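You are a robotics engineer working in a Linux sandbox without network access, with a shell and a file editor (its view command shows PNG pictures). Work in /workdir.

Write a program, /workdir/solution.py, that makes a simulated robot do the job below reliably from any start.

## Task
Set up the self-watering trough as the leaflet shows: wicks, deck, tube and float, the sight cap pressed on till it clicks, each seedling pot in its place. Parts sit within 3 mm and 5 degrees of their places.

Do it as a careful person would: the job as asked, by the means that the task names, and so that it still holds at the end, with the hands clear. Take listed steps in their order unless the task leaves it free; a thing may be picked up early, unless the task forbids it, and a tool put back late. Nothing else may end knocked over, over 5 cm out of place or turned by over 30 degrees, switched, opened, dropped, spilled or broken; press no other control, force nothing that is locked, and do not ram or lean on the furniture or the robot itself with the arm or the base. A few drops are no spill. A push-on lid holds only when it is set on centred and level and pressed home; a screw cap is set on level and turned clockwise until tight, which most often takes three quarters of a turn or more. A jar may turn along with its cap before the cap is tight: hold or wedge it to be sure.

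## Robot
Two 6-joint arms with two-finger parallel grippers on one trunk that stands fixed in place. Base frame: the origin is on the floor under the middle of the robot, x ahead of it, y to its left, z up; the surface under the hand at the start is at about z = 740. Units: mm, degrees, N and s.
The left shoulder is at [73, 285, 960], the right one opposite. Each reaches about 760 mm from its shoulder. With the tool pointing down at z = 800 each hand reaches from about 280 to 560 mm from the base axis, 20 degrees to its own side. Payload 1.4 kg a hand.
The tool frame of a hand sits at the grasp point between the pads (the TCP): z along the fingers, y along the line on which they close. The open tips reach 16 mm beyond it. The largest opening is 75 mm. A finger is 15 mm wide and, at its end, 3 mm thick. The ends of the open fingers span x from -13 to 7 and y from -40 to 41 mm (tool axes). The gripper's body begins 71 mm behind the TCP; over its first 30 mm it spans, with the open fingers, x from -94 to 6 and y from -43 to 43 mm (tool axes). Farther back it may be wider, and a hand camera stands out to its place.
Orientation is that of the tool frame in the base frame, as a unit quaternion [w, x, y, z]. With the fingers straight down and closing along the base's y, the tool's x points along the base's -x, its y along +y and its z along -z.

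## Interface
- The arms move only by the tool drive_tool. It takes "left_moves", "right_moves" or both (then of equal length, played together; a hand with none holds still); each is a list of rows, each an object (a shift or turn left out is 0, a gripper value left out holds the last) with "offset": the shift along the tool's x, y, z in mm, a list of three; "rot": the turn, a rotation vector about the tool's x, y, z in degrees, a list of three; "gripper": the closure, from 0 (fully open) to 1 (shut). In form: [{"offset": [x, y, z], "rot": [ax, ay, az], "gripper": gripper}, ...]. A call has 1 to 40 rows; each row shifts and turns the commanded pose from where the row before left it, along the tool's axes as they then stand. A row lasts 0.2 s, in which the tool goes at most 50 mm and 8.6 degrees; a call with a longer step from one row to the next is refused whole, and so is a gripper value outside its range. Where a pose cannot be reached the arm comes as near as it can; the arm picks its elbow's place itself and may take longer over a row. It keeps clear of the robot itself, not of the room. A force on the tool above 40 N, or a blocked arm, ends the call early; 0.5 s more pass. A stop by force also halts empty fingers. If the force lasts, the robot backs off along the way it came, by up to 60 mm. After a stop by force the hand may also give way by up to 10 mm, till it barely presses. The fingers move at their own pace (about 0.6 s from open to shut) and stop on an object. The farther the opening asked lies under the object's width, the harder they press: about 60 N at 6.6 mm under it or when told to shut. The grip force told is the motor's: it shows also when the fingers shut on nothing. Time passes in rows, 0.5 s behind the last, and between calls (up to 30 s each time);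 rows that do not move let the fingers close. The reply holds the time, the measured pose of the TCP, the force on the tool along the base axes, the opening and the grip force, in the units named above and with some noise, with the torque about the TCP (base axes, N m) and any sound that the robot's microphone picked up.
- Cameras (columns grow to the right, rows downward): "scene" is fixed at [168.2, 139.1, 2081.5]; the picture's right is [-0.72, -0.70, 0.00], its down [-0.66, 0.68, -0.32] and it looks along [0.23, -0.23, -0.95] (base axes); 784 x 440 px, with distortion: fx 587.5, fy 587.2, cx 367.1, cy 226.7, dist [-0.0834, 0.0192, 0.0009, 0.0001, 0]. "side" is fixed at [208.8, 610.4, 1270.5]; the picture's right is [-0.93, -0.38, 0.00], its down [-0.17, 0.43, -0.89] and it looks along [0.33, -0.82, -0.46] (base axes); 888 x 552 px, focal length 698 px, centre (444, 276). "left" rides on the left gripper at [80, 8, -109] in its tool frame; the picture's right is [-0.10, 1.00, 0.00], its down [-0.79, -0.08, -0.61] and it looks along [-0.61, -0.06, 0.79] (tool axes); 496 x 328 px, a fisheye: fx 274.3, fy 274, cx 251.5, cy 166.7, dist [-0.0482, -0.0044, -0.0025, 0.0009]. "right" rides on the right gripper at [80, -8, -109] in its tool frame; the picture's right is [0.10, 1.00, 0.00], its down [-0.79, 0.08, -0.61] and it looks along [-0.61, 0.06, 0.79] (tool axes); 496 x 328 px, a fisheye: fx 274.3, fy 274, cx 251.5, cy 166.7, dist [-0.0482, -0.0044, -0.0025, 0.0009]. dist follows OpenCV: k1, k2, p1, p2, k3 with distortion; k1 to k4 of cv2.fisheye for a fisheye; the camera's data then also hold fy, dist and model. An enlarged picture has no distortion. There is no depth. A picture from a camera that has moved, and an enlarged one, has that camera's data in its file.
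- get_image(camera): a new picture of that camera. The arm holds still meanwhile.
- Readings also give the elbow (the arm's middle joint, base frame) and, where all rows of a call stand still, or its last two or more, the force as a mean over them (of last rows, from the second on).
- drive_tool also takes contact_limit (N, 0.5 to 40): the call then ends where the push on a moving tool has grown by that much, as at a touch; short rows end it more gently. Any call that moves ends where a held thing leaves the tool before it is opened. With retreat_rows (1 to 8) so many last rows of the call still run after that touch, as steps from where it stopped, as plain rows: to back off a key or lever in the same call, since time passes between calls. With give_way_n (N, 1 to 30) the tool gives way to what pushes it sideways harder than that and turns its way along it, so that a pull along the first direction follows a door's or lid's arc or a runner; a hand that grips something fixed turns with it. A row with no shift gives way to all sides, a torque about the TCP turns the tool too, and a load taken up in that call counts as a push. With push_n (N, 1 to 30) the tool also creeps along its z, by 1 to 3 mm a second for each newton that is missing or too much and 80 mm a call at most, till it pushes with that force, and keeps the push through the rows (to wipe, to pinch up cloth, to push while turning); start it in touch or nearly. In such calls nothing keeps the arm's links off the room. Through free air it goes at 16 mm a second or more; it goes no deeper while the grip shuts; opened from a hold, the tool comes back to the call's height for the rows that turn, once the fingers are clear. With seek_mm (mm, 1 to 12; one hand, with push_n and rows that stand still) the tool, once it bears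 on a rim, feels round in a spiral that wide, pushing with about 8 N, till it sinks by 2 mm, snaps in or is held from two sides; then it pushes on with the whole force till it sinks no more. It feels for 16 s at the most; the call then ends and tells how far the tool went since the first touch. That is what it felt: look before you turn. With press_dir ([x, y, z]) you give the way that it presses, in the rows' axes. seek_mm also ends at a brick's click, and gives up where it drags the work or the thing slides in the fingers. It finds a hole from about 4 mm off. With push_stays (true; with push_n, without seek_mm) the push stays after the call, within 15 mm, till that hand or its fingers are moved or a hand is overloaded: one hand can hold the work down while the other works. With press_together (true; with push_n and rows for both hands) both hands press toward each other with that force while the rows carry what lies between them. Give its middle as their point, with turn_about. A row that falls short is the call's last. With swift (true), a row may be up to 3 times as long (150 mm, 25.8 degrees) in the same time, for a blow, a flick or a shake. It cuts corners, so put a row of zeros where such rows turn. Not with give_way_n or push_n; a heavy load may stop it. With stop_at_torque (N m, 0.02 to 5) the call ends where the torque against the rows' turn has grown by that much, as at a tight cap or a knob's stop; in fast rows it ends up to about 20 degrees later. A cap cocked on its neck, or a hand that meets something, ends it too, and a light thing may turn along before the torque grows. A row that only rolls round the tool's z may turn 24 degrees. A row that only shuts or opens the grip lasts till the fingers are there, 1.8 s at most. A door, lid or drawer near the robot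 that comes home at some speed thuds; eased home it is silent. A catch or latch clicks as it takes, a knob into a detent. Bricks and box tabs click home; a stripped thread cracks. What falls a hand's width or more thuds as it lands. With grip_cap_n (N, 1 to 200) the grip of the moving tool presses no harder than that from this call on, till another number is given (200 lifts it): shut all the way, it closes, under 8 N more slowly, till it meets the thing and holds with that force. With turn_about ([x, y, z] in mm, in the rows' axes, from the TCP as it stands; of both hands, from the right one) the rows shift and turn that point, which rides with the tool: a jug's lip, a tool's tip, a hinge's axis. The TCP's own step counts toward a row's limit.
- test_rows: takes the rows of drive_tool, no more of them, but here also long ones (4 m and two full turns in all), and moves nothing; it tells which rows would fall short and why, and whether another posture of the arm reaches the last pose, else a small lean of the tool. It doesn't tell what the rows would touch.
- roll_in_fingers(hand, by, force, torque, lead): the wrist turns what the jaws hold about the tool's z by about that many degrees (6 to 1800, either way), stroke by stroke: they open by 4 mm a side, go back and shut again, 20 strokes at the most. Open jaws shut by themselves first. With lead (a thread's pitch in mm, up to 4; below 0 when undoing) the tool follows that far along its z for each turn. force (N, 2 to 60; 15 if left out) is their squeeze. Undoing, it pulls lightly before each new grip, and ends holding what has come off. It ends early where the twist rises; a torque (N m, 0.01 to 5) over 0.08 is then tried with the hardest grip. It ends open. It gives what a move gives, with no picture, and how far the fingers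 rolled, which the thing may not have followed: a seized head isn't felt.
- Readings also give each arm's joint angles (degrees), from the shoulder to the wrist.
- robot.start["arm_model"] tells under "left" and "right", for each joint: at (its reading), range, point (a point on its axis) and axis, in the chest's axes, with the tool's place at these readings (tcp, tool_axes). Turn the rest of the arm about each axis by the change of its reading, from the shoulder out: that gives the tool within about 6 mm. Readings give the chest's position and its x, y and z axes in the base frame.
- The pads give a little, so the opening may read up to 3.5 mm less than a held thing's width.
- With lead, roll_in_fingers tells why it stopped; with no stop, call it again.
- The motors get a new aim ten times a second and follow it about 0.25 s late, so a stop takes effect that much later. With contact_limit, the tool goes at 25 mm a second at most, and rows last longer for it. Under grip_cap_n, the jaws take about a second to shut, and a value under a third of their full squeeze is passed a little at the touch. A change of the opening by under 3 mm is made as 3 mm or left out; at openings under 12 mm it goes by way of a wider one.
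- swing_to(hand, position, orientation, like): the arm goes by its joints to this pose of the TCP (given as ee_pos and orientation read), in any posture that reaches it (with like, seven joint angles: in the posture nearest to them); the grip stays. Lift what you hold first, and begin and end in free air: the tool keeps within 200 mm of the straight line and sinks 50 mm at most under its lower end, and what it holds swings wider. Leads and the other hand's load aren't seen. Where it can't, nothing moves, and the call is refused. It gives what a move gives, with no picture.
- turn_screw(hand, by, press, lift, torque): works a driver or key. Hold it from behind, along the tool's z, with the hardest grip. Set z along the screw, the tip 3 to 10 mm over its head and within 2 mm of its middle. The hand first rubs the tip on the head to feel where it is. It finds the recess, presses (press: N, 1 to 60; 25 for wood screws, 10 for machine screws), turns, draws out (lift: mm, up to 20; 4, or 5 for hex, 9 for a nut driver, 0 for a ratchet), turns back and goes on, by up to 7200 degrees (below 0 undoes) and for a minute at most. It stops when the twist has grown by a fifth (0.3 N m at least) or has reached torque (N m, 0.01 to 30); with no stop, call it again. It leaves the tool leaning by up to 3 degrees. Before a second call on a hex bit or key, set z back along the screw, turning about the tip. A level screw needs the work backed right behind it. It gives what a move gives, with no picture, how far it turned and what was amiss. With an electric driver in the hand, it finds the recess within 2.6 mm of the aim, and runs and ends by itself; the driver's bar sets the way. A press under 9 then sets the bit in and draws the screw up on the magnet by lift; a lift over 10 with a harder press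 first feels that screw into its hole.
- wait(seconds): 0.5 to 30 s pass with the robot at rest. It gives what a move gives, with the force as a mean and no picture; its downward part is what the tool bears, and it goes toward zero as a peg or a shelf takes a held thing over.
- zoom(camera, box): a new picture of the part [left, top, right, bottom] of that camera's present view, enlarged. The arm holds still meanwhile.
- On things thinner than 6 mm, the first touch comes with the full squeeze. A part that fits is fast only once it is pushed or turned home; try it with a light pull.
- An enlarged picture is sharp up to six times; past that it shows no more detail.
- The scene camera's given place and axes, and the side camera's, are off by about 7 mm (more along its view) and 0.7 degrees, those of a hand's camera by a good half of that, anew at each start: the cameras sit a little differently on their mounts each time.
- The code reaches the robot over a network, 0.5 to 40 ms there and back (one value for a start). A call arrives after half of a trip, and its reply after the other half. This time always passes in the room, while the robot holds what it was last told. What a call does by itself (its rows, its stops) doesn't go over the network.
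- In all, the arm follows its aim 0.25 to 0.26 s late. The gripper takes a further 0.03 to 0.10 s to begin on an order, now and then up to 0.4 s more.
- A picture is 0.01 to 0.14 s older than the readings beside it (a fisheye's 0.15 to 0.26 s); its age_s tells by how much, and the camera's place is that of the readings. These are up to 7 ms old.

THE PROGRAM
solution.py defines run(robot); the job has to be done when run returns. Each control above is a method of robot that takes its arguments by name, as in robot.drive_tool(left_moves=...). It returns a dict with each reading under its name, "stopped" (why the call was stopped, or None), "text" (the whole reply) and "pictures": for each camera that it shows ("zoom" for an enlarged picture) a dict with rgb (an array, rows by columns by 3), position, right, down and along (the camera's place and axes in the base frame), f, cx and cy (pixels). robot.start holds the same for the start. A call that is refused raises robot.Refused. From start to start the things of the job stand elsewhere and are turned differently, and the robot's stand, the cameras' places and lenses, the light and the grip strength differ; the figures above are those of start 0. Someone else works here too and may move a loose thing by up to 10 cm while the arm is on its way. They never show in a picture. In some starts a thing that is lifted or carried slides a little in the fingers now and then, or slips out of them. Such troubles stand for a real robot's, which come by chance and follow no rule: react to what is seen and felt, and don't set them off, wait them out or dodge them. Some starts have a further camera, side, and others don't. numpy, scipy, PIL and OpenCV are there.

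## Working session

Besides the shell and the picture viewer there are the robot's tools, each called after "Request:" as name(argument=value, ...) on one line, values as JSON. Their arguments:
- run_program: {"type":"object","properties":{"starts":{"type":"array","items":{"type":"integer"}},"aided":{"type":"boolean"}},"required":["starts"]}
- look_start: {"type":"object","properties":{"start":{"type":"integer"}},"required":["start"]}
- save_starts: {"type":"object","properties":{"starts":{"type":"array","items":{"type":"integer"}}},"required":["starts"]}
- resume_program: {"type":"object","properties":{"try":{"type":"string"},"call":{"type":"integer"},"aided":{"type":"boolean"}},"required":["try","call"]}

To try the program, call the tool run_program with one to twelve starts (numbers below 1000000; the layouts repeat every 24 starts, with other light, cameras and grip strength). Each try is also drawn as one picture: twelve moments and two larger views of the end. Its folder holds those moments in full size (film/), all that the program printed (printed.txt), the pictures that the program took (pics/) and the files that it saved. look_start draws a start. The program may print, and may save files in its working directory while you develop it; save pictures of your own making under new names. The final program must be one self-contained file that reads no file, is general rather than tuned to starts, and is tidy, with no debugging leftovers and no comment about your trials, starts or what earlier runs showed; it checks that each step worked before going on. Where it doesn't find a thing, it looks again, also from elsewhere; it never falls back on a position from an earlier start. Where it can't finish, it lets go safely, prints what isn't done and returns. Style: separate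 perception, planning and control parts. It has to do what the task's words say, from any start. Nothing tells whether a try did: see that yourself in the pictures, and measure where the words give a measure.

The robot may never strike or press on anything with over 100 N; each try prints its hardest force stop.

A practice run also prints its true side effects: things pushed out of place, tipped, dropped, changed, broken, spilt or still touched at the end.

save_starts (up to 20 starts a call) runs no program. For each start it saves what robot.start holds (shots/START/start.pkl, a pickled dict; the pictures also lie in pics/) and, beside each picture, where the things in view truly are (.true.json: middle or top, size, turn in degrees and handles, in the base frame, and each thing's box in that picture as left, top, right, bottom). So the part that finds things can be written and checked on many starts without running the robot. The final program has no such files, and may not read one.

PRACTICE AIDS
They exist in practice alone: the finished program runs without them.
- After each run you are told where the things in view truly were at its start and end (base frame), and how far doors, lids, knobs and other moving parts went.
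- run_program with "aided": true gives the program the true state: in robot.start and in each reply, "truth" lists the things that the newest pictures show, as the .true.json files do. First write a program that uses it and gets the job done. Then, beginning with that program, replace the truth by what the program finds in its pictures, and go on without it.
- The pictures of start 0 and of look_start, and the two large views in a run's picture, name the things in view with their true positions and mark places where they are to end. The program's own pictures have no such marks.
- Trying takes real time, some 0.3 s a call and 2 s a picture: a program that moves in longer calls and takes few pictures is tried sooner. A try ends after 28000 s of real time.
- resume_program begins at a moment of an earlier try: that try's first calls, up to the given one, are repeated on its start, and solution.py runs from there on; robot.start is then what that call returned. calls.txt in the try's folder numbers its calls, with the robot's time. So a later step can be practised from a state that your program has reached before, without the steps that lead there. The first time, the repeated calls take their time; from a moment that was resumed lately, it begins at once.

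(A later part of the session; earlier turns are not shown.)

```bash
cd /workdir; cat src/b_parts.py src/h_hand.py; ls runs | tail -22
```

```text
# ======================================================================================
# Models of the parts and of the hand
# ======================================================================================

TABLE = 740.0
ANY = np.zeros(3)
LIGHT = np.ones(3) / 3
RED = np.array([1.0, -0.7, -0.3])
WOOD = np.array([0.6, 0.2, -0.8])
POT_CUES = {"pink": (1.0, -1.3, 0.3), "yellow": (0.4, 0.4, -0.8), "blue": (-0.9, 0.0, 0.9)}

WICK_SEATS = (-98.0, -40.0, 40.0)        # along the trough, whose +x end takes the tube
TUBE_SEAT = 98.0
POT_SEATS = {"pink": -98.0, "yellow": -40.0, "blue": 40.0}      # as the leaflet shows them
FLOOR, SOCKET_TOP, LEDGE, RIM = 8.4, 18.4, 50.0, 62.0
PLATE = 4.0                              # the deck's thickness
CAP_DEPTH = 8.0                          # how far the cap goes onto the tube
LEAFLET_DEPTH, LEAFLET_TOP = 134.0, 265.0
FINGER = [(16, -5, 2.6), (1.5, -18, 5.3), (-12, -30, 7.6), (-37.5, -57, 18.3), (-57, -92, 26)]    # z, back edge, thickness


def trough_shape():
    s = Shape().bound((0, 0, 31), 145)
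    s.solid(box((-134, 134), (-39, 39), (1, LEDGE - 0.5)), box((-127.1, 127.1), (-32.1, 32.1), (FLOOR - 0.1, 80)))
    flare = [(i * x, j * y, z) for i in (1, -1) for j in (1, -1) for x, y, z in ((128, 33, 40), (134.9, 39.9, 72))]
    s.solid(box((-134, 134), (-39, 39), (LEDGE - 0.5, RIM - 0.7)), hull(flare))
    s.rectangle(133.8, 38.8, RIM - 0.8, (-1, -1), ANY, facing=(-1, 0))
    s.rectangle(132.3, 37.3, RIM - 0.3, (1, 0), ANY, facing=(1, -0.25))
    s.rectangle(127.05, 32.1, LEDGE - 0.4, (1, 0), LIGHT, 9, facing=(-1, 0))
    s.rectangle(129.95, 35.1, LEDGE + 0.1, (-1, 0), LIGHT, 9, facing=(-1, 0))
    s.rectangle(126.6, 31.85, FLOOR, (-1, 0), LIGHT, 9, facing=(-1, 0))
    for i, j in itertools.product((1, -1), repeat=2):
        for away in ((-i, 0, 0), (0, -j, 0)):
            s.line((134.2 * i, 39.1 * j, 6), (134.2 * i, 39.1 * j, 58), (-i, -j, 0), ANY, facing=away)
    for x, inner in [(x, 8.95) for x in WICK_SEATS] + [(TUBE_SEAT, 13.85)]:
        s.solid(drum(inner + 2.3, FLOOR, inner + 2.3, SOCKET_TOP, x), drum(inner + 0.2, 0, inner + 0.2, 30, x))
        s.circle(inner, SOCKET_TOP, (1, 0), LIGHT, x, 16, facing=(-1, 0.1))
        s.circle(inner + 2.45, SOCKET_TOP, (-1, 0), LIGHT, x, 16, facing=(1, 0))
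    return s


def deck_shape():
    holes = [(x, 21.25) for x in WICK_SEATS] + [(TUBE_SEAT, 12.85)]
    s = Shape().bound((0, 0, 10), 136)
    s.solid(box((-129, 129), (-34, 34), (0, PLATE)), *[drum(r + 0.2, -8, r + 0.2, 12, x) for x, r in holes])
    s.solid(box((-6, 6), (-16, 16), (0, 29)))
    s.rectangle(129, 34.05, PLATE, (-1, 0), LIGHT, 8)
    for x, r in holes:
        s.circle(r, PLATE, (1, 0), LIGHT, x, 32)
    return s


def block_shape():
    s = Shape().bound((0, 0, 8), 120).solid(box((-115, 115), (-22, 22), (0, 17)))
    s.rectangle(115, 22, 17, (-1, 0), WOOD, facing=(-1, 0))
    s.rectangle(115, 22, 0, (-1, 1), WOOD, facing=(1, 0))
    return s


def leaflet_shape():
    """The leaning card, from the middle of its lower edge on; x runs along that edge."""
    corners = [(-210, 0, 1), (210, 0, 1), (210, LEAFLET_DEPTH, LEAFLET_TOP), (-210, LEAFLET_DEPTH, LEAFLET_TOP)]
    s = Shape().bound((0, 67, 132), 260).solid(hull(corners + [(x, y + 2, z - 1) for x, y, z in corners]))
    for a, b, inside, step in ((0, 1, (0, 1, 0), 7), (1, 2, (-1, 0, 0), 12), (3, 0, (1, 0, 0), 12)):
        s.line(corners[a], corners[b], inside, ANY, step)
    return s


def wick_shape():
    return Shape().bound((0, 0, 18), 20).turned([(5.4, 0), (7, 2.8), (7, 33.2), (5.4, 36)], RED)


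def tube_shape():
    s = Shape().bound((0, 0, 35), 38).turned([(12, 0), (12, 70)], ANY, drum(9.1, -8, 9.1, 78))
    for z, face in ((0, -1), (70, 1)):
        s.circle(8.85, z, (1, 0), LIGHT, n=32, facing=(0, face))
    s.circle(12, 70, (-1, 0), ANY, n=32, facing=(1, 0))
    return s


def float_shape():
    s = Shape().bound((0, 0, 44), 46).turned([(6.1, 0), (8.05, 3.2), (8.05, 20.2), (2.86, 23.3)], ANY)
    s.circle(8.05, 20.2, (-1, 1), LIGHT, n=32, facing=(1, 0))
    return s.turned([(2.86, 23.3), (2.86, 62.5), (4.3, 62.5), (6.44, 65.25), (6.44, 85.25), (4.3, 88)], RED)


def cap_shape(line):
    """The collar and the two rings on the glass, which look `line` mm wide."""
    s = Shape().bound((0, 0, 25), 30).turned([(15.1, 0), (15.1, 11.0)], ANY, drum(12, -8, 12, 20))
    s.circle(12.3, 0, (1, 0), LIGHT, n=32, facing=(0, -1))
    for z, side in itertools.product((25.4, 41.4), (1, -1)):
        s.circle(13.35, z + side * line / 2, (0, side), LIGHT, n=32, facing=(1, 0))
    if line > 2:
        s.cones.append((13.25, 14, 13.25, 48, ANY, 10))
    return s


def pot_shape(colour):
    s = Shape().bound((0, 0, 25), 36).turned([(17.2, 0), (19.7, 30), (25, 30), (25, 50.1)], POT_CUES[colour])
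    s.circle(25, 50.1, (-1, 0), LIGHT, n=32, facing=(1, 0))
    s.circle(22.93, 50.1, (1, 0), LIGHT, n=32, facing=(-1, 0))
    return s


def finger_outline(gap):
    """The fingers' dark outline as the hand's camera sees it, in the tool frame."""
    lines = [((5.84, 2.9, 14.5), (5.78, 6.86, -7.5), (0, -1, 0), 0), ((6.12, 9.34, -16.5), (6.06, 18.24, -37.5), (0, -1, 0), 0),
             ((6.5, 0.3, 14.0), (6.5, 1.5, 14.0), (-1, 0, -1), 0), ((-17.9, 0.12, 1.5), (-44.1, 1.9, -27.5), (0, 1, 0), 30),
             ((-5.4, 0.12, 15.0), (-11.8, 0.12, 8.5), (0, 1, 0), 30), ((3.5, 0.12, 15.6), (-3.5, 0.12, 15.6), (0, 1, 0), 60)]
    s = Shape()
    for side, (a, b, inside, least_gap) in itertools.product((1, -1), lines):
        if gap > least_gap:
            ends = (np.array([a, b]) + (0, gap / 2, 0)) * (1, side, 1)
            s.line(*ends, np.array(inside) * (1, side, 1), -LIGHT, min(2.0, np.linalg.norm(ends[1] - ends[0]) / 4))
    return s


def finger_points(gap, side):
    """Corners of one finger's convex pieces in the tool frame."""
    pieces = [[(x, y, z) for z, back, thick in part for x in (6.3, back) for y in (0, thick)]
              for part in (FINGER[:3], FINGER[2:])]
    return [(np.array(piece, float) + (0, gap / 2, 0)) * (1, side, 1) for piece in pieces]


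@functools.lru_cache(None)
def hand_shape(gap):
    s = Shape().bound((-40, 0, -60), 150)
    for side in (1, -1):
        for piece in finger_points(gap, side):
            s.solid(hull(piece))
    return s.solid(box((-94, 8), (-46, 46), (-101, -56)))


def hand_balls(gap):
    """Balls (x, y, z, radius) in the tool frame that outline the fingers, the body and the camera."""
    z, back, thick = np.array(FINGER).T
    balls = []
    for level in (16, 11, 6, 1, -5, -11, -17, -23, -30, -37, -44, -51, -57):
        x0, y1 = np.interp(-level, -z, back), np.interp(-level, -z, thick)
        across = np.linspace(x0, 6.3, int(np.ceil((6.3 - x0) / 12)) + 1)
        corners = [(x, y1) for x in across] + [(x0, 0), (6.3, 0)]
        balls += [(x, side * (gap / 2 + y), level, max(0, -level - 20) / 12) for x, y in corners for side in (1, -1)]
    balls += [(x, y, -76, 17) for x in (-82, -56, -30, -4) for y in (-32, 0, 32)]
    balls += [(x, 0, -117, 12) for x in (5, 25, 45, 62)] + [(85, -7, -116, 21), (85, 7, -116, 21)]
    return np.array(balls + [(-44, 0, -110, 34), (-44, 0, -160, 36)], float)


class Grasp:
    """A way to hold a part: the tool's pose in the part's frame and the width between the pads."""

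    PAD = np.array([0.0, 0.0, 10.0])      # the middle of the pads' bearing part, in the tool frame

    def __init__(self, R, height, width, penalty):
        self.pose, self.width, self.penalty = frame(R, height * UP - R @ self.PAD), width, penalty


def side_grasps(height, width, tilts, best=20, penalty=0.0, azimuths=(0,)):
    return [Grasp(tool_rotation(azimuth, tilt), height, width, penalty + ((abs(tilt) - best) / 25) ** 2)
            for azimuth in azimuths for tilt in tilts]


def cross_grasps(height, width):
    """For a part that lies: the fingers point across its axis rather than along it."""
    return side_grasps(height, width, (60, 65, 70, 90, 105, 120, 130, 140, -40, -45, -50, -60, -75, -90, -105, -120), 90, 0.5)


def end_grasps(length, penalty):
    """For a part that lies: a pad on each of its ends."""
    return [Grasp(about(0, turn), length / 2, length, penalty) for turn in (90, -90)]


class Kind:
    """What the program knows of a sort of part.

    `steps` are the (radius, top) of a round part, which may spin freely about its axis;
    `slabs` are the (x, y, half length, half width, top) of the others.
    """

    def __init__(self, name, shape, grasps=(), steps=(), slabs=(), squeeze=15, reversible=False, two_ended=False, far_shape=None):
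        self.name, self.shape, self.grasps, self.squeeze = name, shape, grasps, squeeze
        self.steps, self.slabs = steps, slabs
        self.reversible, self.two_ended = reversible, two_ended      # either end will do; the ends look nearly alike
        self.round, self.far_shape, self.screen, self.evidence = bool(steps), far_shape or shape, shape, 0.4
        self.height = max(row[-1] for row in steps or slabs)
        self.radius = max(r for r, _ in steps) if steps else max(np.hypot(abs(x) + a, abs(y) + b) for x, y, a, b, _ in slabs)
        self.spare = max(10.5 - self.radius, 0)      # a thin part that lies is held this much higher, to keep the tips off the table

    def turned_round(self, T, angle=180):
        """The pose T turned about the upright through the part's middle; half a turn changes its ends over."""
        middle = frame(None, apply(T, UP * self.height / 2))
        return middle @ frame(about(2, angle)) @ inv(middle) @ T

    def prisms(self, T):
        """Upright prisms (x, y, yaw, half length, half width, rounding, top) that enclose the part at pose T."""
        rows = [(*apply(T, (x, y, 0))[:2], heading(T[:3, 0]), a, b, 0, T[2, 3] + top) for x, y, a, b, top in self.slabs]
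        lean = np.hypot(*T[:2, 2])
        for r, top in self.steps:
            ends = apply(T, [(0, 0, 0), (0, 0, top)])
            half = max(top * lean / 2 - 0.6 * r * lean, 0)
            rows.append((*ends.mean(0)[:2], heading(T[:3, 2]), half, 0, r, ends[:, 2].max() + r * lean))
        return rows

    def corners(self):
        """Points whose hull encloses the part."""
        if self.round:
            return np.vstack([ring_points(r, z, n=12) for r, top in self.steps for z in (0, top)])
        return np.array([(x + i * a, y + j * b, z) for x, y, a, b, top in self.slabs
                         for i in (1, -1) for j in (1, -1) for z in (0, top)], float)

    def balls(self):
        """Balls that outline the part in its own frame."""
        if self.round:
            r, top = self.steps[0]
            return np.array([(0, 0, z, r) for z in np.linspace(r, max(top - r, r), 5)], float)
        _, _, a, b, _ = self.slabs[0]
        return np.array([(x, y, 3, 3) for x in np.linspace(3 - a, a - 3, 19) for y in np.linspace(3 - b, b - 3, 5)])


UPRIGHT = (0, 8, 15, 22, 29, 35, 40, 45, 50, 55)
WALLS = [(0, 0, 135, 40, SOCKET_TOP)] + [
    wall for s in (1, -1) for wall in ((0, 38 * s, 135, 2, RIM), (133 * s, 0, 2, 40, RIM),
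                                       (0, 36 * s, 135, 4, LEDGE), (131 * s, 0, 4, 40, LEDGE))]
TROUGH = Kind("trough", trough_shape(), slabs=WALLS, two_ended=True)
LEAFLET = Kind("leaflet", leaflet_shape(), slabs=[(0, 67, 210, 67, 0), (0, LEAFLET_DEPTH, 210, 0, LEAFLET_TOP)])
BLOCK = Kind("parts block", block_shape(), slabs=[(0, 0, 115, 22, 17)])
WICK = Kind("wick", wick_shape(), side_grasps(22, 14, UPRIGHT) + side_grasps(28, 14, UPRIGHT, penalty=0.7)
            + side_grasps(31, 14, UPRIGHT[4:], penalty=3) + cross_grasps(26, 14) + end_grasps(36, 2),
            steps=[(7, 36)], reversible=True)
DECK = Kind("deck", deck_shape(), side_grasps(16, 12, UPRIGHT, azimuths=(90, -90))
            + side_grasps(17, 32, (-15, 0, 10, 20, 30, 40), 10, 1.5, (0, 180)),
            slabs=[(0, 0, 129, 34, PLATE), (0, 0, 6, 16, 29)], squeeze=40, two_ended=True)
TUBE = Kind("tube", tube_shape(), side_grasps(58, 24, UPRIGHT) + cross_grasps(55, 24), steps=[(12, 70)], squeeze=25, reversible=True)
FLOAT = Kind("float", float_shape(), side_grasps(76, 13, UPRIGHT) + cross_grasps(76, 13), steps=[(8, 88)])
CAP = Kind("sight cap", cap_shape(0.74), side_grasps(28, 26.5, UPRIGHT + (60, 65, 70), 35) + side_grasps(38, 26.5, (45, 50, 55), 35, 0.5)
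           + cross_grasps(28, 26.5)[3:] + end_grasps(50, 2), steps=[(15, 50)], squeeze=35, two_ended=True, far_shape=cap_shape(3.4))
POTS = {colour: Kind(colour + " pot", pot_shape(colour), side_grasps(43, 50, UPRIGHT) + cross_grasps(41, 50),
                     steps=[(25, 50), (20, 94)], squeeze=20) for colour in POT_SEATS}




# ======================================================================================
# Control: one hand
# ======================================================================================

ROW_UNITS = np.array([1, 1, 1, DEG, DEG, DEG])


class Lead:
    """Learns by how much each joint must be led: by an offset, and by its friction in the way that it turns."""

    FRICTION = np.array([0.1, 0.43, 0.15, 0.15, 0.2, 0.15])
    SCATTER = np.array([0.09, 0.14, 0.25, 0.22, 0.1, 0.1])

    def __init__(self):
        self.state = np.c_[np.zeros(6), self.FRICTION]
        self.P = np.zeros((6, 2, 2))
        self.doubt(0.4, 0.3)

    def doubt(self, offset, friction=0.0):
        self.P[:, 0, 0] += offset ** 2
        self.P[:, 1, 1] += (friction * self.FRICTION) ** 2

    def angles(self, ways):
        return self.state[:, 0] + ways * self.state[:, 1]

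    def learn(self, ways, short, travel):
        """Takes in by how much the joints fell short after turning these ways (from -1 to 1)."""
        self.doubt(0.025 + 0.008 * travel + np.abs(short).max() ** 2 / 6, min(0.02 + 0.005 * travel, 0.2))
        A = np.c_[np.ones(6), ways]
        spread = np.einsum("jab,jb->ja", self.P, A)
        gain = spread / ((spread * A).sum(1) + self.SCATTER ** 2)[:, None]
        self.state += gain * short[:, None]
        self.state[:, 1] = np.clip(self.state[:, 1], 0.3 * self.FRICTION, 3 * self.FRICTION)
        self.P -= gain[:, :, None] * spread[:, None]


class Hand:
    """Drives one arm to true poses, keeping track of the pose that its motors aim at."""

    def __init__(self, robot, side, belief):
        self.robot, self.side = robot, side
        self.arm = Arm(robot.start["arm_model"][side], np.array(robot.start["chest position"]))
        self.reply = robot.start
        self.tool = ToolNode(belief, self.arm, *self._readings())
        self.camera = Camera(robot, side, belief, self.tool)
        self.aim, self.lead, self.load = self.tool.told, Lead(), np.zeros(3)
        self.held = self.held_gap = None
        self.clicked = self.registered = False
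        self.parked = np.array([80 * np.sign(self.arm.base[1]), -5, 95, 75, 0, 0])

    def _readings(self):
        w, x, y, z = self.reply[self.side + "_orientation"]
        told = frame(Rotation.from_quat([x, y, z, w]).as_matrix(), self.reply[self.side + "_ee_pos"])
        return told, self.arm.angles(self.reply[self.side + "_joint angles"])

    @property
    def pose(self):
        return self.tool.pose

    @property
    def joints(self):
        return self.tool.q + self.tool.error

    def outline(self):
        """The arm as a line of points."""
        pose, points, _ = self.arm.chain(self.joints)
        return np.vstack([points[:5], pose[:3, 3]])

    @property
    def gap(self):
        return self.reply[self.side + "_finger_gap"]

    @property
    def force(self):
        return np.array(self.reply[self.side + "_force"])

    def send(self, aims, gap=None, **options):
        """Leads the motors' aim through the poses, in rows that are rounded as the robot rounds them.

        Tells whether the calls ran to their end.
        """
        rows = []
        for aim in aims:
            start, d = self.aim, twist_between(self.aim, aim)
            n = int(max(np.linalg.norm(d[:3]) / 48, np.linalg.norm(d[3:]) / (8 * DEG))) + 1
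            for i in range(1, n + 1):
                row = np.round(twist_between(self.aim, blend(start, aim, i / n)) / ROW_UNITS, 1)
                rows.append({"offset": row[:3].tolist(), "rot": row[3:].tolist()})
                self.aim = twisted(self.aim, row * ROW_UNITS)
        if gap is not None:
            rows[0]["gripper"] = float(np.clip(1 - gap / FULL_GAP, 0, 1))
        for i in range(0, len(rows), 40):
            self.reply = self.robot.drive_tool(**{self.side + "_moves": rows[i:i + 40]}, **options)
            self.tool.moved(*self._readings())
            self.clicked |= bool(re.search(r"heard:.*(snap|click)", self.reply["text"]))
            if self.reply["stopped"]:
                self.aim, self.lead = self.tool.told, Lead()
                return False
        return True

    def drive(self, path, gap=None, touching=False, **options):
        """Follows joint angles, one set a row, as the motors are to read them; tells whether the arm got near their end."""
        q, self.load = np.vstack([self.arm.solve(self.tool.told)[0], path]), np.zeros(3)
        rows = np.r_[1:len(q), len(q) - 1]
        ways = np.clip((q[np.minimum(rows + 2, len(q) - 1)] - q[np.maximum(rows - 3, 0)]) / 0.2, -1, 1)
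        if not self.send(self.arm.pose(q[rows] + self.lead.angles(ways)), gap, **options):
            return False
        if touching:
            return True
        if np.linalg.norm(twist_between(self.arm.pose(q[-1]), self.tool.told)[:3]) > 25:
            self.aim, self.lead = self.tool.told, Lead()
            return False
        self.lead.learn(ways[-1], q[-1] - self.arm.solve(self.tool.told)[0], np.abs(q[-1] - q[0]).max())
        return True

    def follow(self, joint_path, step=35, gap=None):
        """Travels along true joint angles at `step` mm a row."""
        q = np.vstack([self.joints, joint_path])
        moves = np.linalg.norm(np.diff(self.arm.pose(q)[:, :3, 3], axis=0), axis=1)
        along = np.r_[0, np.cumsum(np.maximum(moves / step, np.abs(np.diff(q, axis=0)).max(1) / 6.5) + 1e-6)]
        at = np.linspace(0, along[-1], int(along[-1]) + 2)[1:]
        return self.drive(np.array([np.interp(at, along, column) for column in q.T]).T - self.tool.error, gap)

    def go(self, *poses, step=12, **options):
        """Moves in straight lines through true poses nearby at `step` mm a row."""
        path = [self.tool.told]
        for start, goal in ((path[-1], self.tool.told_for(pose)) for pose in poses):
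            d = twist_between(start, goal)
            n = int(max(np.linalg.norm(d[:3]) / step, np.linalg.norm(d[3:]) / (4 * DEG))) + 1
            path += [blend(start, goal, i / n) for i in range(1, n + 1)]
        return self.drive(self.arm.solve(np.array(path[1:]))[0], **options)

    def settle(self, pose, within=1.0, tries=3, point=(0, 0, 0)):
        """Goes to the pose and corrects until a point of the tool is centred; its height counts less."""
        for _ in range(tries):
            miss = (apply(pose, point) - apply(self.pose, point)) * (1, 1, 0.4)
            if np.linalg.norm(miss) < within and np.linalg.norm(twist_between(self.pose, pose)[3:]) < max(within, 0.8) * DEG:
                break
            if not self.go(pose):
                return False
        return True

    def bear(self, stages, point):
        """Passes through stages (true pose, force), leading the soft joints so that a point of the tool exerts that force."""
        path, pose, force = [], self.pose, self.load
        for next_pose, next_force in stages:
            d = twist_between(pose, next_pose)
            n = int(max(np.linalg.norm(d[:3]) / 2, np.linalg.norm(d[3:]) / (1.5 * DEG), np.linalg.norm(next_force - force) / 2.1, 2)) + 1
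            for s in np.arange(1, n + 1) / n:
                T = blend(pose, next_pose, s)
                f = T[:3, :3].T @ (force + s * (next_force - force))
                torques = self.arm.jacobian(self.arm.solve(T)[0]).T @ np.r_[f, np.cross(point, f)] / DEG
                path.append(self.arm.solve(self.tool.told_for(T))[0] + torques / self.arm.STIFFNESS)
            pose, force = next_pose, next_force
        self.load = force * self.drive(np.array(path), touching=True)

    def open(self, gap):
        self.send([self.aim], gap)

    def close(self, force):
        self.send([self.aim], 0, grip_cap_n=force)
026_start99
027_start14
027_start15
027_start16
027_start17
027_start18
027_start19
027_start20
027_start21
028_start21
029_start17
029_start22
029_start23
029_start24
029_start27
029_start29
029_start30
029_start34
030_start48
030_start49
030_start50
030_start51
```

```bash
cd /workdir; grep -h -B6 -A6 "STOP" runs/024_start2/out.txt | cut -c1-250 | head -40; grep -l "STOP" runs/02[4-9]*/out.txt; grep -h "STOP" runs/02[4-9]*/out.txt | cut -c1-200
```

```text
    settle 3 left [0.07 1.22 0.07] 0.2 F [-1.4 -1.   1.6]
  m47 c136 deck/loose True n218 found 0.99 score 0.76 sur 2 d [-1.2   1.04  1.24] lean 0.0 at [491.  73. 741.]
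    settle 1 left [0.59 0.25 0.65] 0.2 F [-3.3 -3.1 -0.1]
    settle 0 left [0.59 0.25 0.65] 0.2 F [-3.3 -3.1 -0.1]
   take c139 -> None gap 11.5 slip [ 0.   -1.36 -0.78 -0.31 -0.    0.  ]
CHECKPOINT 139 deliver
   STOP 140 stopped in row 8 (right hand): the held thing left the tool; the commanded pose is now the measured one
   TEXT 140 ['stopped in row 8 (right hand): the held thing left the tool; the commanded pose is now the measured one']
!! Looking again: the deck slipped out of the fingers
survey [c141 509s] 
   survey c145 -> None []
CHECKPOINT 145 fetch
approach [c145 518s] deck right az 17 tilt 29 at [478.  49. 765.] -> az -9 tilt 29 at [ 611. -173.  815.] seat
runs/024_start2/out.txt
   STOP 140 stopped in row 8 (right hand): the held thing left the tool; the commanded pose is now the measured one
```

```bash
cd /workdir; cat > dev/drop.py <<'EOF'
_DROP=dict(todo=None,armed=None)
def _arm(cls):
    f=cls.carry
    def g(self,hand,sites):
        if _DROP['todo'] is None:
            _DROP['rng']=np.random.default_rng(int(abs(self.bench.trough.pose[0,3])*1000)+SEED); _DROP['todo']=set(DROPS)
        name=hand.held.kind.name
        if name in _DROP['todo']: _DROP['todo'].discard(name); _DROP['armed']=name
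        return f(self,hand,sites)
    cls.carry=g
_arm(Handler)
_send0=Hand.send
def _send1(self,aims,gap=None,**k):
    if not (_DROP['armed'] and self.held and len(aims)>6): return _send0(self,aims,gap,**k)
    i=int(_DROP['rng'].uniform(*WHEN)*(len(aims)-3))+1
    P('!! DROP',_DROP['armed'],'row',i,'of',len(aims),'call',_S['calls']+1); _DROP['armed']=None
    _send0(self,aims[:i]); P('!!   from',self.held.pose[:3,3])
    _send0(self,aims[i:i+3],min(self.gap+12,FULL_GAP)); _send0(self,[self.aim],0)
    return False
Hand.send=_send1
SEED=0; WHEN=(0,0.5); DROPS=['wick','tube','float','sight cap','yellow pot']
EOF
python3 dev/build.py dev/log.py dev/drop.py
```

```text
(no output)
```

Request:
run_program(starts=[48,49,50,51], aided=true)

```text
start 48: the program ran to its end; ended at 938 s after 497 calls; force stops 0; side effects: none; picture: runs/031_start48/film.png
truly, at the start (base frame, mm): watering trough middle [565.0, -209.0, 771.0], turned 99.0 degrees; clay wick middle [480.0, -399.0, 758.0], turned 22.0 degrees; clay wick middle [291.0, -140.0, 758.0], turned -75.0 degrees; clay wick middle [305.0, -390.0, 758.0], turned 104.0 degrees; pot deck middle [433.0, 70.0, 754.0], turned -140.0 degrees; level tube middle [456.0, -248.0, 775.0], turned -76.0 degrees; level float middle [358.0, -213.0, 789.0], turned -90.0 degrees; pink seedling pot middle [286.0, -218.0, 787.0], turned -53.0 degrees; yellow seedling pot middle [540.0, -454.0, 787.0], turned -31.0 degrees; blue seedling pot middle [455.0, -121.0, 787.0], turned -169.0 degrees; sight cap middle [434.0, -324.0, 755.0], turned -20.0 degrees; parts block middle [358.0, -170.0, 748.0], turned -90.0 degrees; address label middle [463.0, 340.0, 815.0], turned -90.0 degrees
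truly, at the end (base frame, mm): watering trough middle [559.0, -209.0, 771.0], turned 102.0 degrees; clay wick middle [566.0, -248.0, 766.0], turned 110.0 degrees; clay wick middle [579.0, -305.0, 766.0], turned -121.0 degrees; clay wick middle [550.0, -170.0, 766.0], turned 158.0 degrees; pot deck middle [558.0, -209.0, 804.0], turned 102.0 degrees; level tube middle [538.0, -114.0, 783.0], turned -93.0 degrees; level float middle [538.0, -113.0, 792.0], turned 58.0 degrees; pink seedling pot middle [579.0, -306.0, 812.0], turned -153.0 degrees; yellow seedling pot middle [567.0, -249.0, 812.0], turned -61.0 degrees; blue seedling pot middle [549.0, -171.0, 812.0], turned 131.0 degrees; sight cap middle [538.0, -113.0, 835.0], turned -120.0 degrees; plant carton back bottom flap middle [332.0, 570.0, 751.0], turned to 0.0 degrees (shut 90.0, open 0.0); valve wheel middle [348.0, -665.0, 753.0], turned -90.0 degrees; plant carton right bottom flap middle [336.0, 535.0, 744.0], turned to -0.0 degrees (shut 90.0, open 0.0); plant carton front bottom flap middle [332.0, 720.0, 742.0], turned to 0.0 degrees (shut 90.0, open 0.0); pressure gauge middle [358.0, -750.0, 755.0], turned -65.0 degrees
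truly, parts that move: plant carton back bottom flap turns from 90 (shut) to 0 (open) degrees: 0 at the start, 0 to 0 on the way, 0 at the end; plant carton right bottom flap turns from 90 (shut) to 0 (open) degrees: -0 at the start, -0 to -0 on the way, -0 at the end; plant carton front bottom flap turns from 90 (shut) to 0 (open) degrees: 0 at the start, 0 to 0 on the way, 0 at the end; plant carton left bottom flap turns from 90 (shut) to 0 (open) degrees: 0 at the start, 0 to 0 on the way, 0 at the end
Looking again: the wick slipped out of the fingers
Looking again: the wick isn't where it was
Looking again: the wick isn't where it was
Looking again: the wick isn't where it was
Looking again: the tube slipped out of the fingers
Looking again: the float slipped out of the fingers
Looking again: the sight cap slipped out of the fingers
The sight cap is pressed home, but no click was heard.
Looking again: the yellow pot slipped out of the fingers
The trough is set up.

start 49: the program ran to its end; ended at 528 s after 388 calls; force stops 0; side effects: none; picture: runs/031_start49/film.png
truly, at the start (base frame, mm): watering trough middle [538.0, -190.0, 771.0], turned -90.0 degrees; clay wick middle [537.0, -9.0, 758.0], turned -128.0 degrees; clay wick middle [602.0, -278.0, 758.0], turned 133.0 degrees; clay wick middle [322.0, -328.0, 758.0], turned -99.0 degrees; pot deck middle [451.0, 154.0, 754.0], turned 141.0 degrees; level tube middle [403.0, -372.0, 775.0], turned -137.0 degrees; level float middle [348.0, -138.0, 789.0], turned -90.0 degrees; pink seedling pot middle [613.0, -514.0, 787.0], turned -39.0 degrees; yellow seedling pot middle [473.0, -401.0, 787.0], turned 55.0 degrees; blue seedling pot middle [579.0, -421.0, 787.0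], turned -3.0 degrees; sight cap middle [301.0, -433.0, 755.0], turned -17.0 degrees; parts block middle [348.0, -95.0, 748.0], turned -90.0 degrees; filter screen middle [438.0, -615.0, 757.0], turned -90.0 degrees; valve wheel middle [348.0, -665.0, 753.0], turned -90.0 degrees; address label middle [463.0, 340.0, 815.0], turned -90.0 degrees; filter bowl middle [533.0, -630.0, 767.0], turned -90.0 degrees
truly, at the end (base frame, mm): watering trough middle [538.0, -190.0, 771.0], turned -90.0 degrees; clay wick middle [538.0, -150.0, 766.0], turned -119.0 degrees; clay wick middle [538.0, -92.0, 766.0], turned 153.0 degrees; clay wick middle [537.0, -230.0, 766.0], turned -79.0 degrees; pot deck middle [538.0, -191.0, 804.0], turned -90.0 degrees; level tube middle [327.0, -297.0, 752.0], turned 90.0 degrees; level float middle [348.0, -138.0, 789.0], turned -90.0 degrees; pink seedling pot middle [613.0, -514.0, 787.0], turned -39.0 degrees; yellow seedling pot middle [473.0, -401.0, 787.0], turned 55.0 degrees; blue seedling pot middle [579.0, -421.0, 787.0], turned -3.0 degrees; sight cap middle [301.0, -433.0, 755.0], turned -17.0 degrees; plant carton back bottom flap middle [332.0, 570.0, 751.0], turned to 0.0 degrees (shut 90.0, open 0.0); plant carton right bottom flap middle [336.0, 535.0, 744.0], turned to -0.0 degrees (shut 90.0, open 0.0); valve wheel middle [348.0, -665.0, 753.0], turned -90.0 degrees; plant carton front bottom flap middle [332.0, 720.0, 742.0], turned to 0.0 degrees (shut 90.0, open 0.0); pressure gauge middle [358.0, -750.0, 755.0], turned -65.0 degrees
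truly, parts that move: plant carton back bottom flap turns from 90 (shut) to 0 (open) degrees: 0 at the start, 0 to 0 on the way, 0 at the end; plant carton right bottom flap turns from 90 (shut) to 0 (open) degrees: -0 at the start, -0 to -0 on the way, -0 at the end; plant carton front bottom flap turns from 90 (shut) to 0 (open) degrees: 0 at the start, 0 to 0 on the way, 0 at the end; plant carton left bottom flap turns from 90 (shut) to 0 (open) degrees: 0 at the start, 0 to 0 on the way, 0 at the end; plant carton right wall turns from 90 (shut) to 0 (open) degrees: 2 at the start, 2 to 2 on the way, 2 at the end
Looking again: the wick slipped out of the fingers
Looking again: the tube slipped out of the fingers
Looking again: the tube slipped out of the fingers
Not done: tube, float, sight cap, yellow pot, pink pot, blue pot

start 50: the program ran to its end; ended at 1151 s after 599 calls; force stops 0; side effects: none; picture: runs/031_start50/film.png
truly, at the start (base frame, mm): watering trough middle [622.0, -163.0, 771.0], turned 82.0 degrees; clay wick middle [383.0, -256.0, 758.0], turned -21.0 degrees; clay wick middle [524.0, 191.0, 758.0], turned -82.0 degrees; clay wick middle [465.0, -14.0, 758.0], turned -134.0 degrees; pot deck middle [559.0, 102.0, 754.0], turned -7.0 degrees; level tube middle [454.0, -383.0, 775.0], turned 130.0 degrees; level float middle [363.0, -127.0, 789.0], turned -110.0 degrees; pink seedling pot middle [458.0, -299.0, 787.0], turned 131.0 degrees; yellow seedling pot middle [613.0, -428.0, 787.0], turned 59.0 degrees; blue seedling pot middle [503.0, -97.0, 787.0], turned -47.0 degrees; sight cap middle [509.0, -186.0, 755.0], turned 5.0 degrees; parts block middle [378.0, -86.0, 748.0], turned -110.0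 degrees; address label middle [513.0, 390.0, 815.0], turned -90.0 degrees; filter screen middle [488.0, -565.0, 757.0], turned -90.0 degrees
truly, at the end (base frame, mm): watering trough middle [613.0, -161.0, 771.0], turned 86.0 degrees; clay wick middle [606.0, -259.0, 766.0], turned -28.0 degrees; clay wick middle [615.0, -121.0, 766.0], turned -149.0 degrees; clay wick middle [610.0, -201.0, 766.0], turned -160.0 degrees; pot deck middle [612.0, -161.0, 804.0], turned 86.0 degrees; level tube middle [619.0, -63.0, 783.0], turned -110.0 degrees; level float middle [619.0, -63.0, 792.0], turned 78.0 degrees; pink seedling pot middle [606.0, -260.0, 812.0], turned -173.0 degrees; yellow seedling pot middle [610.0, -202.0, 812.0], turned 117.0 degrees; blue seedling pot middle [616.0, -122.0, 812.0], turned -7.0 degrees; sight cap middle [619.0, -64.0, 835.0], turned -26.0 degrees; valve wheel middle [398.0, -615.0, 753.0], turned -90.0 degrees; plant carton back bottom flap middle [382.0, 620.0, 751.0], turned to 0.0 degrees (shut 90.0, open 0.0); plant carton right bottom flap middle [386.0, 585.0, 744.0], turned to -0.0 degrees (shut 90.0, open 0.0); pressure gauge middle [408.0, -700.0, 755.0], turned -65.0 degrees
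truly, parts that move: plant carton back bottom flap turns from 90 (shut) to 0 (open) degrees: 0 at the start, 0 to 0 on the way, 0 at the end; plant carton right bottom flap turns from 90 (shut) to 0 (open) degrees: -0 at the start, -0 to -0 on the way, -0 at the end; plant carton right wall turns from 90 (shut) to 0 (open) degrees: 2 at the start, 2 to 2 on the way, 2 at the end; plant carton right top flap turns from 90 (shut) to 0 (open) degrees: -0 at the start, -0 to -0 on the way, -0 at the end
Looking again: the wick slipped out of the fingers
Looking again: the tube slipped out of the fingers
Looking again: the tube isn't where it was
Looking again: the tube isn't where it was
Looking again: the tube isn't where it was
Looking again: the tube isn't where it was
Looking again: there is no way to bring the tube to its place
Looking again: the float slipped out of the fingers
Looking again: the sight cap slipped out of the fingers
The sight cap is pressed home, but no click was heard.
Looking again: the yellow pot slipped out of the fingers
The trough is set up.

start 51: the program ran to its end; ended at 755 s after 294 calls; force stops 0; side effects: none; picture: runs/031_start51/film.png
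truly, at the start (base frame, mm): watering trough middle [536.0, -190.0, 771.0], turned -88.0 degrees; clay wick middle [386.0, -249.0, 758.0], turned -36.0 degrees; clay wick middle [439.0, -251.0, 758.0], turned -81.0 degrees; clay wick middle [422.0, -218.0, 758.0], turned -65.0 degrees; pot deck middle [559.0, 136.0, 754.0], turned 141.0 degrees; level tube middle [266.0, -261.0, 775.0], turned 39.0 degrees; level float middle [334.0, -137.0, 789.0], turned -82.0 degrees; pink seedling pot middle [502.0, -426.0, 787.0], turned -95.0 degrees; yellow seedling pot middle [419.0, -472.0, 787.0], turned 170.0 degrees; blue seedling pot middle [388.0, -312.0, 787.0], turned -120.0 degrees; sight cap middle [419.0, -150.0, 755.0], turned 22.0 degrees; parts block middle [329.0, -94.0, 748.0], turned -82.0 degrees; filter screen middle [438.0, -565.0, 757.0], turned -90.0 degrees; valve wheel middle [348.0, -615.0, 753.0], turned -90.0 degrees; filter bowl middle [533.0, -580.0, 767.0], turned -90.0 degrees
truly, at the end (base frame, mm): watering trough middle [536.0, -190.0, 771.0], turned -88.0 degrees; clay wick middle [533.0, -91.0, 766.0], turned -86.0 degrees; clay wick middle [534.0, -149.0, 766.0], turned -80.0 degrees; clay wick middle [537.0, -230.0, 766.0], turned -66.0 degrees; pot deck middle [536.0, -190.0, 804.0], turned -88.0 degrees; level tube middle [327.0, -278.0, 752.0], turned -70.0 degrees; level float middle [334.0, -137.0, 789.0], turned -82.0 degrees; pink seedling pot middle [502.0, -426.0, 787.0], turned -95.0 degrees; yellow seedling pot middle [419.0, -472.0, 787.0], turned 170.0 degrees; blue seedling pot middle [388.0, -312.0, 787.0], turned -120.0 degrees; sight cap middle [419.0, -150.0, 755.0], turned 22.0 degrees; valve wheel middle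 [348.0, -615.0, 753.0], turned -90.0 degrees; plant carton back bottom flap middle [332.0, 620.0, 751.0], turned to 0.0 degrees (shut 90.0, open 0.0); plant carton right bottom flap middle [336.0, 585.0, 744.0], turned to -0.0 degrees (shut 90.0, open 0.0); pressure gauge middle [358.0, -700.0, 755.0], turned -65.0 degrees; filter screen middle [438.0, -565.0, 757.0], turned -90.0 degrees
truly, parts that move: plant carton back bottom flap turns from 90 (shut) to 0 (open) degrees: 0 at the start, 0 to 0 on the way, 0 at the end; plant carton right bottom flap turns from 90 (shut) to 0 (open) degrees: -0 at the start, -0 to -0 on the way, -0 at the end; plant carton back wall turns from 90 (shut) to 0 (open) degrees: 178 at the start, 178 to 178 on the way, 178 at the end; plant carton right wall turns from 90 (shut) to 0 (open) degrees: 2 at the start, 2 to 2 on the way, 2 at the end
Looking again: the wick slipped out of the fingers
Looking again: the deck slipped out of the fingers
Looking again: the tube slipped out of the fingers
Looking again: the fingers didn't close well on the tube
Looking again: the tube isn't where it was
Looking again: the tube isn't where it was
Looking again: the tube isn't where it was
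Looking again: the tube isn't where it was
Looking again: the tube isn't where it was
Looking again: the tube isn't where it was
Not done: tube, float, sight cap, yellow pot, pink pot, blue pot
```

```bash
cd /workdir; for r in 48 50; do echo == $r; grep -n "!!\|STOP\|SHORT\|TEXT\|END" runs/031_start$r/out.txt | cut -c1-200; done
```

```text
== 48
30:!! DROP wick row 3 of 12 call 31
31:!!   from [ 474.44 -403.86  837.26]
32:   TEXT 32 ['heard: thud']
33:   SHORT 33 nger_gap: 0.0
40:!! Looking again: the wick slipped out of the fingers
86:!! Looking again: the wick isn't where it was
101:!! Looking again: the wick isn't where it was
141:!! Looking again: the wick isn't where it was
244:!! DROP tube row 4 of 14 call 189
245:!!   from [ 457.65 -244.66  851.15]
246:   SHORT 191 inger_gap: 0.0
253:!! Looking again: the tube slipped out of the fingers
346:!! DROP float row 2 of 17 call 269
347:!!   from [ 355.87 -221.05  820.47]
348:   SHORT 271 inger_gap: 0.2
355:!! Looking again: the float slipped out of the fingers
416:!! DROP sight cap row 2 of 13 call 319
417:!!   from [ 398.99 -450.37  830.35]
418:   SHORT 321 er_gap: 0.0
425:!! Looking again: the sight cap slipped out of the fingers
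518:   STOP 387 stopped in row 18 (right hand): the arm was blocked; the commanded pose is now the measured one
519:   TEXT 387 ['stopped in row 18 (right hand): the arm was blocked; the commanded pose is now the measured one']
525:   STOP 389 stopped in row 18 (right hand): the arm was blocked; the commanded pose is now the measured one
526:   TEXT 389 ['stopped in row 18 (right hand): the arm was blocked; the commanded pose is now the measured one']
532:!! The sight cap is pressed home, but no click was heard.
553:!! DROP yellow pot row 1 of 15 call 410
554:!!   from [ 535.23 -465.05  791.8 ]
555:   SHORT 412 ght_grasp_force: 30.5
562:!! Looking again: the yellow pot slipped out of the fingers
564:   SHORT 413 ight_grasp_force: 30.7
675:!! The trough is set up.
676:END 497 1723 s, cpu 350
== 50
28:!! DROP wick row 1 of 19 call 29
29:!!   from [ 380.55 -259.51  793.1 ]
30:   SHORT 31 finger_gap: 0.0
37:!! Looking again: the wick slipped out of the fingers
227:!! DROP tube row 10 of 22 call 196
228:!!   from [ 562.82 -291.43  870.09]
229:   SHORT 198 inger_gap: 0.0
236:!! Looking again: the tube slipped out of the fingers
257:!! Looking again: the tube isn't where it was
269:!! Looking again: the tube isn't where it was
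281:!! Looking again: the tube isn't where it was
293:!! Looking again: the tube isn't where it was
325:!! Looking again: there is no way to bring the tube to its place
407:!! DROP float row 8 of 19 call 343
408:!!   from [462.88 -97.45 882.69]
409:   TEXT 344 ['heard: thud']
410:   SHORT 345 finger_gap: 0.0
417:!! Looking again: the float slipped out of the fingers
498:!! DROP sight cap row 2 of 20 call 413
499:!!   from [ 480.09 -235.48  832.81]
500:   SHORT 415 finger_gap: 0.0
507:!! Looking again: the sight cap slipped out of the fingers
582:   STOP 472 stopped in row 17 (right hand): the arm was blocked; the commanded pose is now the measured one
583:   TEXT 472 ['stopped in row 17 (right hand): the arm was blocked; the commanded pose is now the measured one']
589:   STOP 474 stopped in row 16 (right hand): the arm was blocked; the commanded pose is now the measured one
590:   TEXT 474 ['stopped in row 16 (right hand): the arm was blocked; the commanded pose is now the measured one']
596:   STOP 476 stopped in row 18 (right hand): the arm was blocked; the commanded pose is now the measured one
597:   TEXT 476 ['stopped in row 18 (right hand): the arm was blocked; the commanded pose is now the measured one']
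603:!! The sight cap is pressed home, but no click was heard.
628:!! DROP yellow pot row 2 of 16 call 501
629:!!   from [ 611.76 -435.88  810.1 ]
630:   SHORT 503 ht_grasp_force: 27.0
637:!! Looking again: the yellow pot slipped out of the fingers
639:   SHORT 504 ight_grasp_force: 28.3
760:!! The trough is set up.
761:END 599 1977 s, cpu 430
```

```bash
cd /workdir; for r in 49 51; do echo == $r; grep -n "!!\|STOP\|SHORT\|TEXT\|END\|^approach\|^take\|  take\|^insert\|^set_down" runs/031_start$r/out.txt | cut -c1-200 | tail -42; done
```

```text
== 49
292:approach [c226 621s] tube right az -0 tilt -20 at [ 348. -300.  761.] -> az -0 tilt 70 at [ 528. -294.  811.] seat
297:take [c228 627s] tube right az 0 tilt -18 at [ 348. -300.  764.] w 24 play 7.0
304:   take c234 -> None gap 22.8 slip [  0.91   0.    70.69 179.93  -0.4   -4.6 ]
307:set_down [c235 641s] az 0 tilt -17 at [ 348. -300.  792.] gap 22.8
313:approach [c241 650s] tube right az -0 tilt -20 at [ 350. -300.  761.] -> az -0 tilt 70 at [ 528. -294.  811.] seat
318:take [c243 653s] tube right az 0 tilt -18 at [ 349. -299.  763.] w 24 play 7.0
325:   take c250 -> None gap 22.8 slip [   0.61    0.     71.5  -179.92   -0.24    5.11]
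328:set_down [c251 666s] az 0 tilt -17 at [ 347. -300.  791.] gap 22.8
334:approach [c257 676s] tube right az -0 tilt -20 at [ 349. -300.  761.] -> az -0 tilt 70 at [ 528. -294.  811.] seat
339:take [c259 679s] tube right az -0 tilt -18 at [ 349. -300.  763.] w 24 play 7.0
346:   take c265 -> None gap 22.8 slip [  0.54  -0.    71.57 179.95  -0.12  -4.24]
349:set_down [c266 690s] az -0 tilt -17 at [ 348. -300.  792.] gap 22.8
355:approach [c272 699s] tube right az -0 tilt -20 at [ 348. -300.  761.] -> az -0 tilt 70 at [ 528. -294.  811.] seat
360:take [c274 702s] tube right az 0 tilt -18 at [ 348. -300.  763.] w 24 play 7.0
367:   take c280 -> None gap 22.8 slip [  1.29  -0.    69.85 179.93  -0.04  -5.16]
370:set_down [c281 715s] az 0 tilt -16 at [ 349. -300.  792.] gap 22.8
376:approach [c287 724s] tube right az -0 tilt -20 at [ 348. -300.  761.] -> az -0 tilt 70 at [ 528. -294.  811.] seat
381:take [c289 727s] tube right az 0 tilt -19 at [ 347. -299.  764.] w 24 play 7.0
388:   take c296 -> None gap 22.8 slip [ -0.05  -0.    70.89 179.96  -0.3   -3.62]
391:set_down [c297 741s] az 0 tilt -18 at [ 349. -299.  790.] gap 22.8
397:approach [c305 755s] tube right az -0 tilt -20 at [ 350. -300.  761.] -> az -0 tilt 70 at [ 528. -294.  811.] seat
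402:take [c307 759s] tube right az 0 tilt -18 at [ 349. -299.  764.] w 24 play 7.0
409:   take c313 -> None gap 22.8 slip [  -0.18    0.     71.77 -179.95   -0.03    4.24]
412:set_down [c314 773s] az 0 tilt -17 at [ 347. -300.  791.] gap 22.8
418:approach [c320 785s] tube right az -0 tilt -20 at [ 349. -300.  761.] -> az -0 tilt 70 at [ 528. -294.  811.] seat
423:take [c322 788s] tube right az 0 tilt -18 at [ 348. -299.  763.] w 24 play 7.0
430:   take c329 -> None gap 22.8 slip [  0.73   0.    70.84 179.93  -0.1   -4.81]
433:set_down [c330 804s] az 0 tilt -17 at [ 349. -300.  792.] gap 22.8
439:approach [c338 818s] tube right az -0 tilt -20 at [ 349. -300.  761.] -> az -0 tilt 70 at [ 528. -294.  811.] seat
444:take [c340 821s] tube right az 0 tilt -19 at [ 348. -299.  763.] w 24 play 7.0
451:   take c346 -> None gap 22.8 slip [ -0.22   0.    72.41 179.95  -0.36  -3.82]
454:set_down [c347 835s] az 0 tilt -18 at [ 346. -300.  791.] gap 22.8
460:approach [c354 847s] tube right az -0 tilt -20 at [ 349. -300.  761.] -> az -0 tilt 70 at [ 528. -294.  811.] seat
465:take [c356 850s] tube right az 0 tilt -19 at [ 349. -299.  763.] w 24 play 7.0
472:   take c363 -> None gap 22.6 slip [  4.01  -0.    69.28 179.94  -0.08  -4.71]
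475:set_down [c364 865s] az 0 tilt -17 at [ 349. -300.  796.] gap 22.6
481:approach [c371 880s] tube right az -0 tilt -20 at [ 348. -300.  761.] -> az -0 tilt 70 at [ 528. -295.  811.] seat
486:take [c373 886s] tube right az 0 tilt -18 at [ 348. -299.  764.] w 24 play 7.0
493:   take c379 -> None gap 22.8 slip [  0.47  -0.    71.79 179.94  -0.05  -4.57]
495:set_down [c380 901s] az 0 tilt -17 at [ 348. -301.  791.] gap 22.8
500:!! Not done: tube, float, sight cap, yellow pot, pink pot, blue pot
501:END 388 917 s, cpu 169
== 51
151:approach [c108 372s] deck left az 51 tilt 22 at [557. 129. 765.] -> az -105 tilt 22 at [426.  79. 765.] stop
159:take [c114 394s] deck left az 49 tilt 29 at [566. 117. 765.] w 12 play 7.0
168:   take c125 -> None gap 11.3 slip [ 0.    0.46 -0.67  0.19 -0.    0.  ]
170:   STOP 126 stopped in row 28 (left hand): the held thing left the tool; the commanded pose is now the measured one
171:   TEXT 126 ['stopped in row 28 (left hand): the held thing left the tool; the commanded pose is now the measured one']
172:!! Looking again: the deck slipped out of the fingers
176:approach [c131 434s] deck right az 91 tilt 15 at [427.  74. 766.] -> az 1 tilt 15 at [ 537. -206.  816.] seat
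180:take [c133 446s] deck right az 91 tilt 15 at [426.  73. 766.] w 12 play 7.0
187:   take c145 -> None gap 11.5 slip [-0.    0.27 -0.99 -0.11  0.    0.  ]
190:insert [c146 467s] az 1 tilt 16 at [ 538. -207.  845.] drop 0 gap 11.5
206:approach [c158 486s] tube right az 60 tilt 15 at [ 267. -273.  808.] -> az -0 tilt 15 at [ 538. -306.  821.] seat
211:take [c160 491s] tube right az 60 tilt 15 at [ 267. -273.  808.] w 24 play 7.0
218:   take c168 -> None gap 23.1 slip [ -0.12  -0.    -0.69   0.08  -0.14 -59.9 ]
220:!! DROP tube row 8 of 18 call 169
221:!!   from [ 373.27 -274.01  882.95]
222:   TEXT 170 ['heard: thud']
223:   SHORT 171 nger_gap: 0.0
230:!! Looking again: the tube slipped out of the fingers
234:approach [c176 534s] tube left az -1 tilt -15 at [273. -18. 761.] -> az -30 tilt -15 at [310.  84. 762.] stop
242:take [c180 568s] tube left az -1 tilt -18 at [271. -18. 766.] w 24 play 7.0
252:!! Looking again: the fingers didn't close well on the tube
262:approach [c203 671s] tube right az 2 tilt -7 at [ 291. -105.  769.] -> az -20 tilt 70 at [ 532. -305.  812.] seat
267:approach [c206 702s] tube left az -170 tilt 10 at [ 270. -129.  768.] -> az -30 tilt -0 at [336.  65. 762.] stop
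277:take [c212 744s] tube left az -170 tilt 8 at [ 269. -131.  763.] w 24 play 6.714285714285714
283:!! Looking again: the tube isn't where it was
287:approach [c222 789s] tube left az -170 tilt 8 at [ 269. -131.  763.] -> az -30 tilt -0 at [342.  65. 762.] stop
297:take [c227 828s] tube left az -170 tilt 7 at [ 269. -132.  761.] w 24 play 6.714285714285714
303:!! Looking again: the tube isn't where it was
307:approach [c237 877s] tube left az -170 tilt 7 at [ 269. -132.  761.] -> az -30 tilt -0 at [342.  65. 762.] stop
317:take [c242 918s] tube left az -169 tilt 7 at [ 269. -134.  759.] w 24 play 6.714285714285714
323:!! Looking again: the tube isn't where it was
327:approach [c252 967s] tube left az -169 tilt 7 at [ 269. -135.  759.] -> az -30 tilt -0 at [342.  65. 762.] stop
337:take [c258 1005s] tube left az -169 tilt 7 at [ 270. -137.  760.] w 24 play 6.714285714285714
343:!! Looking again: the tube isn't where it was
347:approach [c268 1051s] tube left az -169 tilt 7 at [ 270. -137.  760.] -> az -30 tilt -0 at [342.  65. 762.] stop
357:take [c273 1087s] tube left az -168 tilt 7 at [ 270. -140.  760.] w 24 play 6.714285714285714
363:!! Looking again: the tube isn't where it was
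367:approach [c283 1134s] tube left az -168 tilt 7 at [ 270. -140.  759.] -> az -30 tilt -0 at [342.  65. 762.] stop
377:take [c288 1181s] tube left az -169 tilt 6 at [ 270. -141.  759.] w 24 play 6.714285714285714
383:!! Looking again: the tube isn't where it was
384:!! Not done: tube, float, sight cap, yellow pot, pink pot, blue pot
385:END 294 1210 s, cpu 326
```

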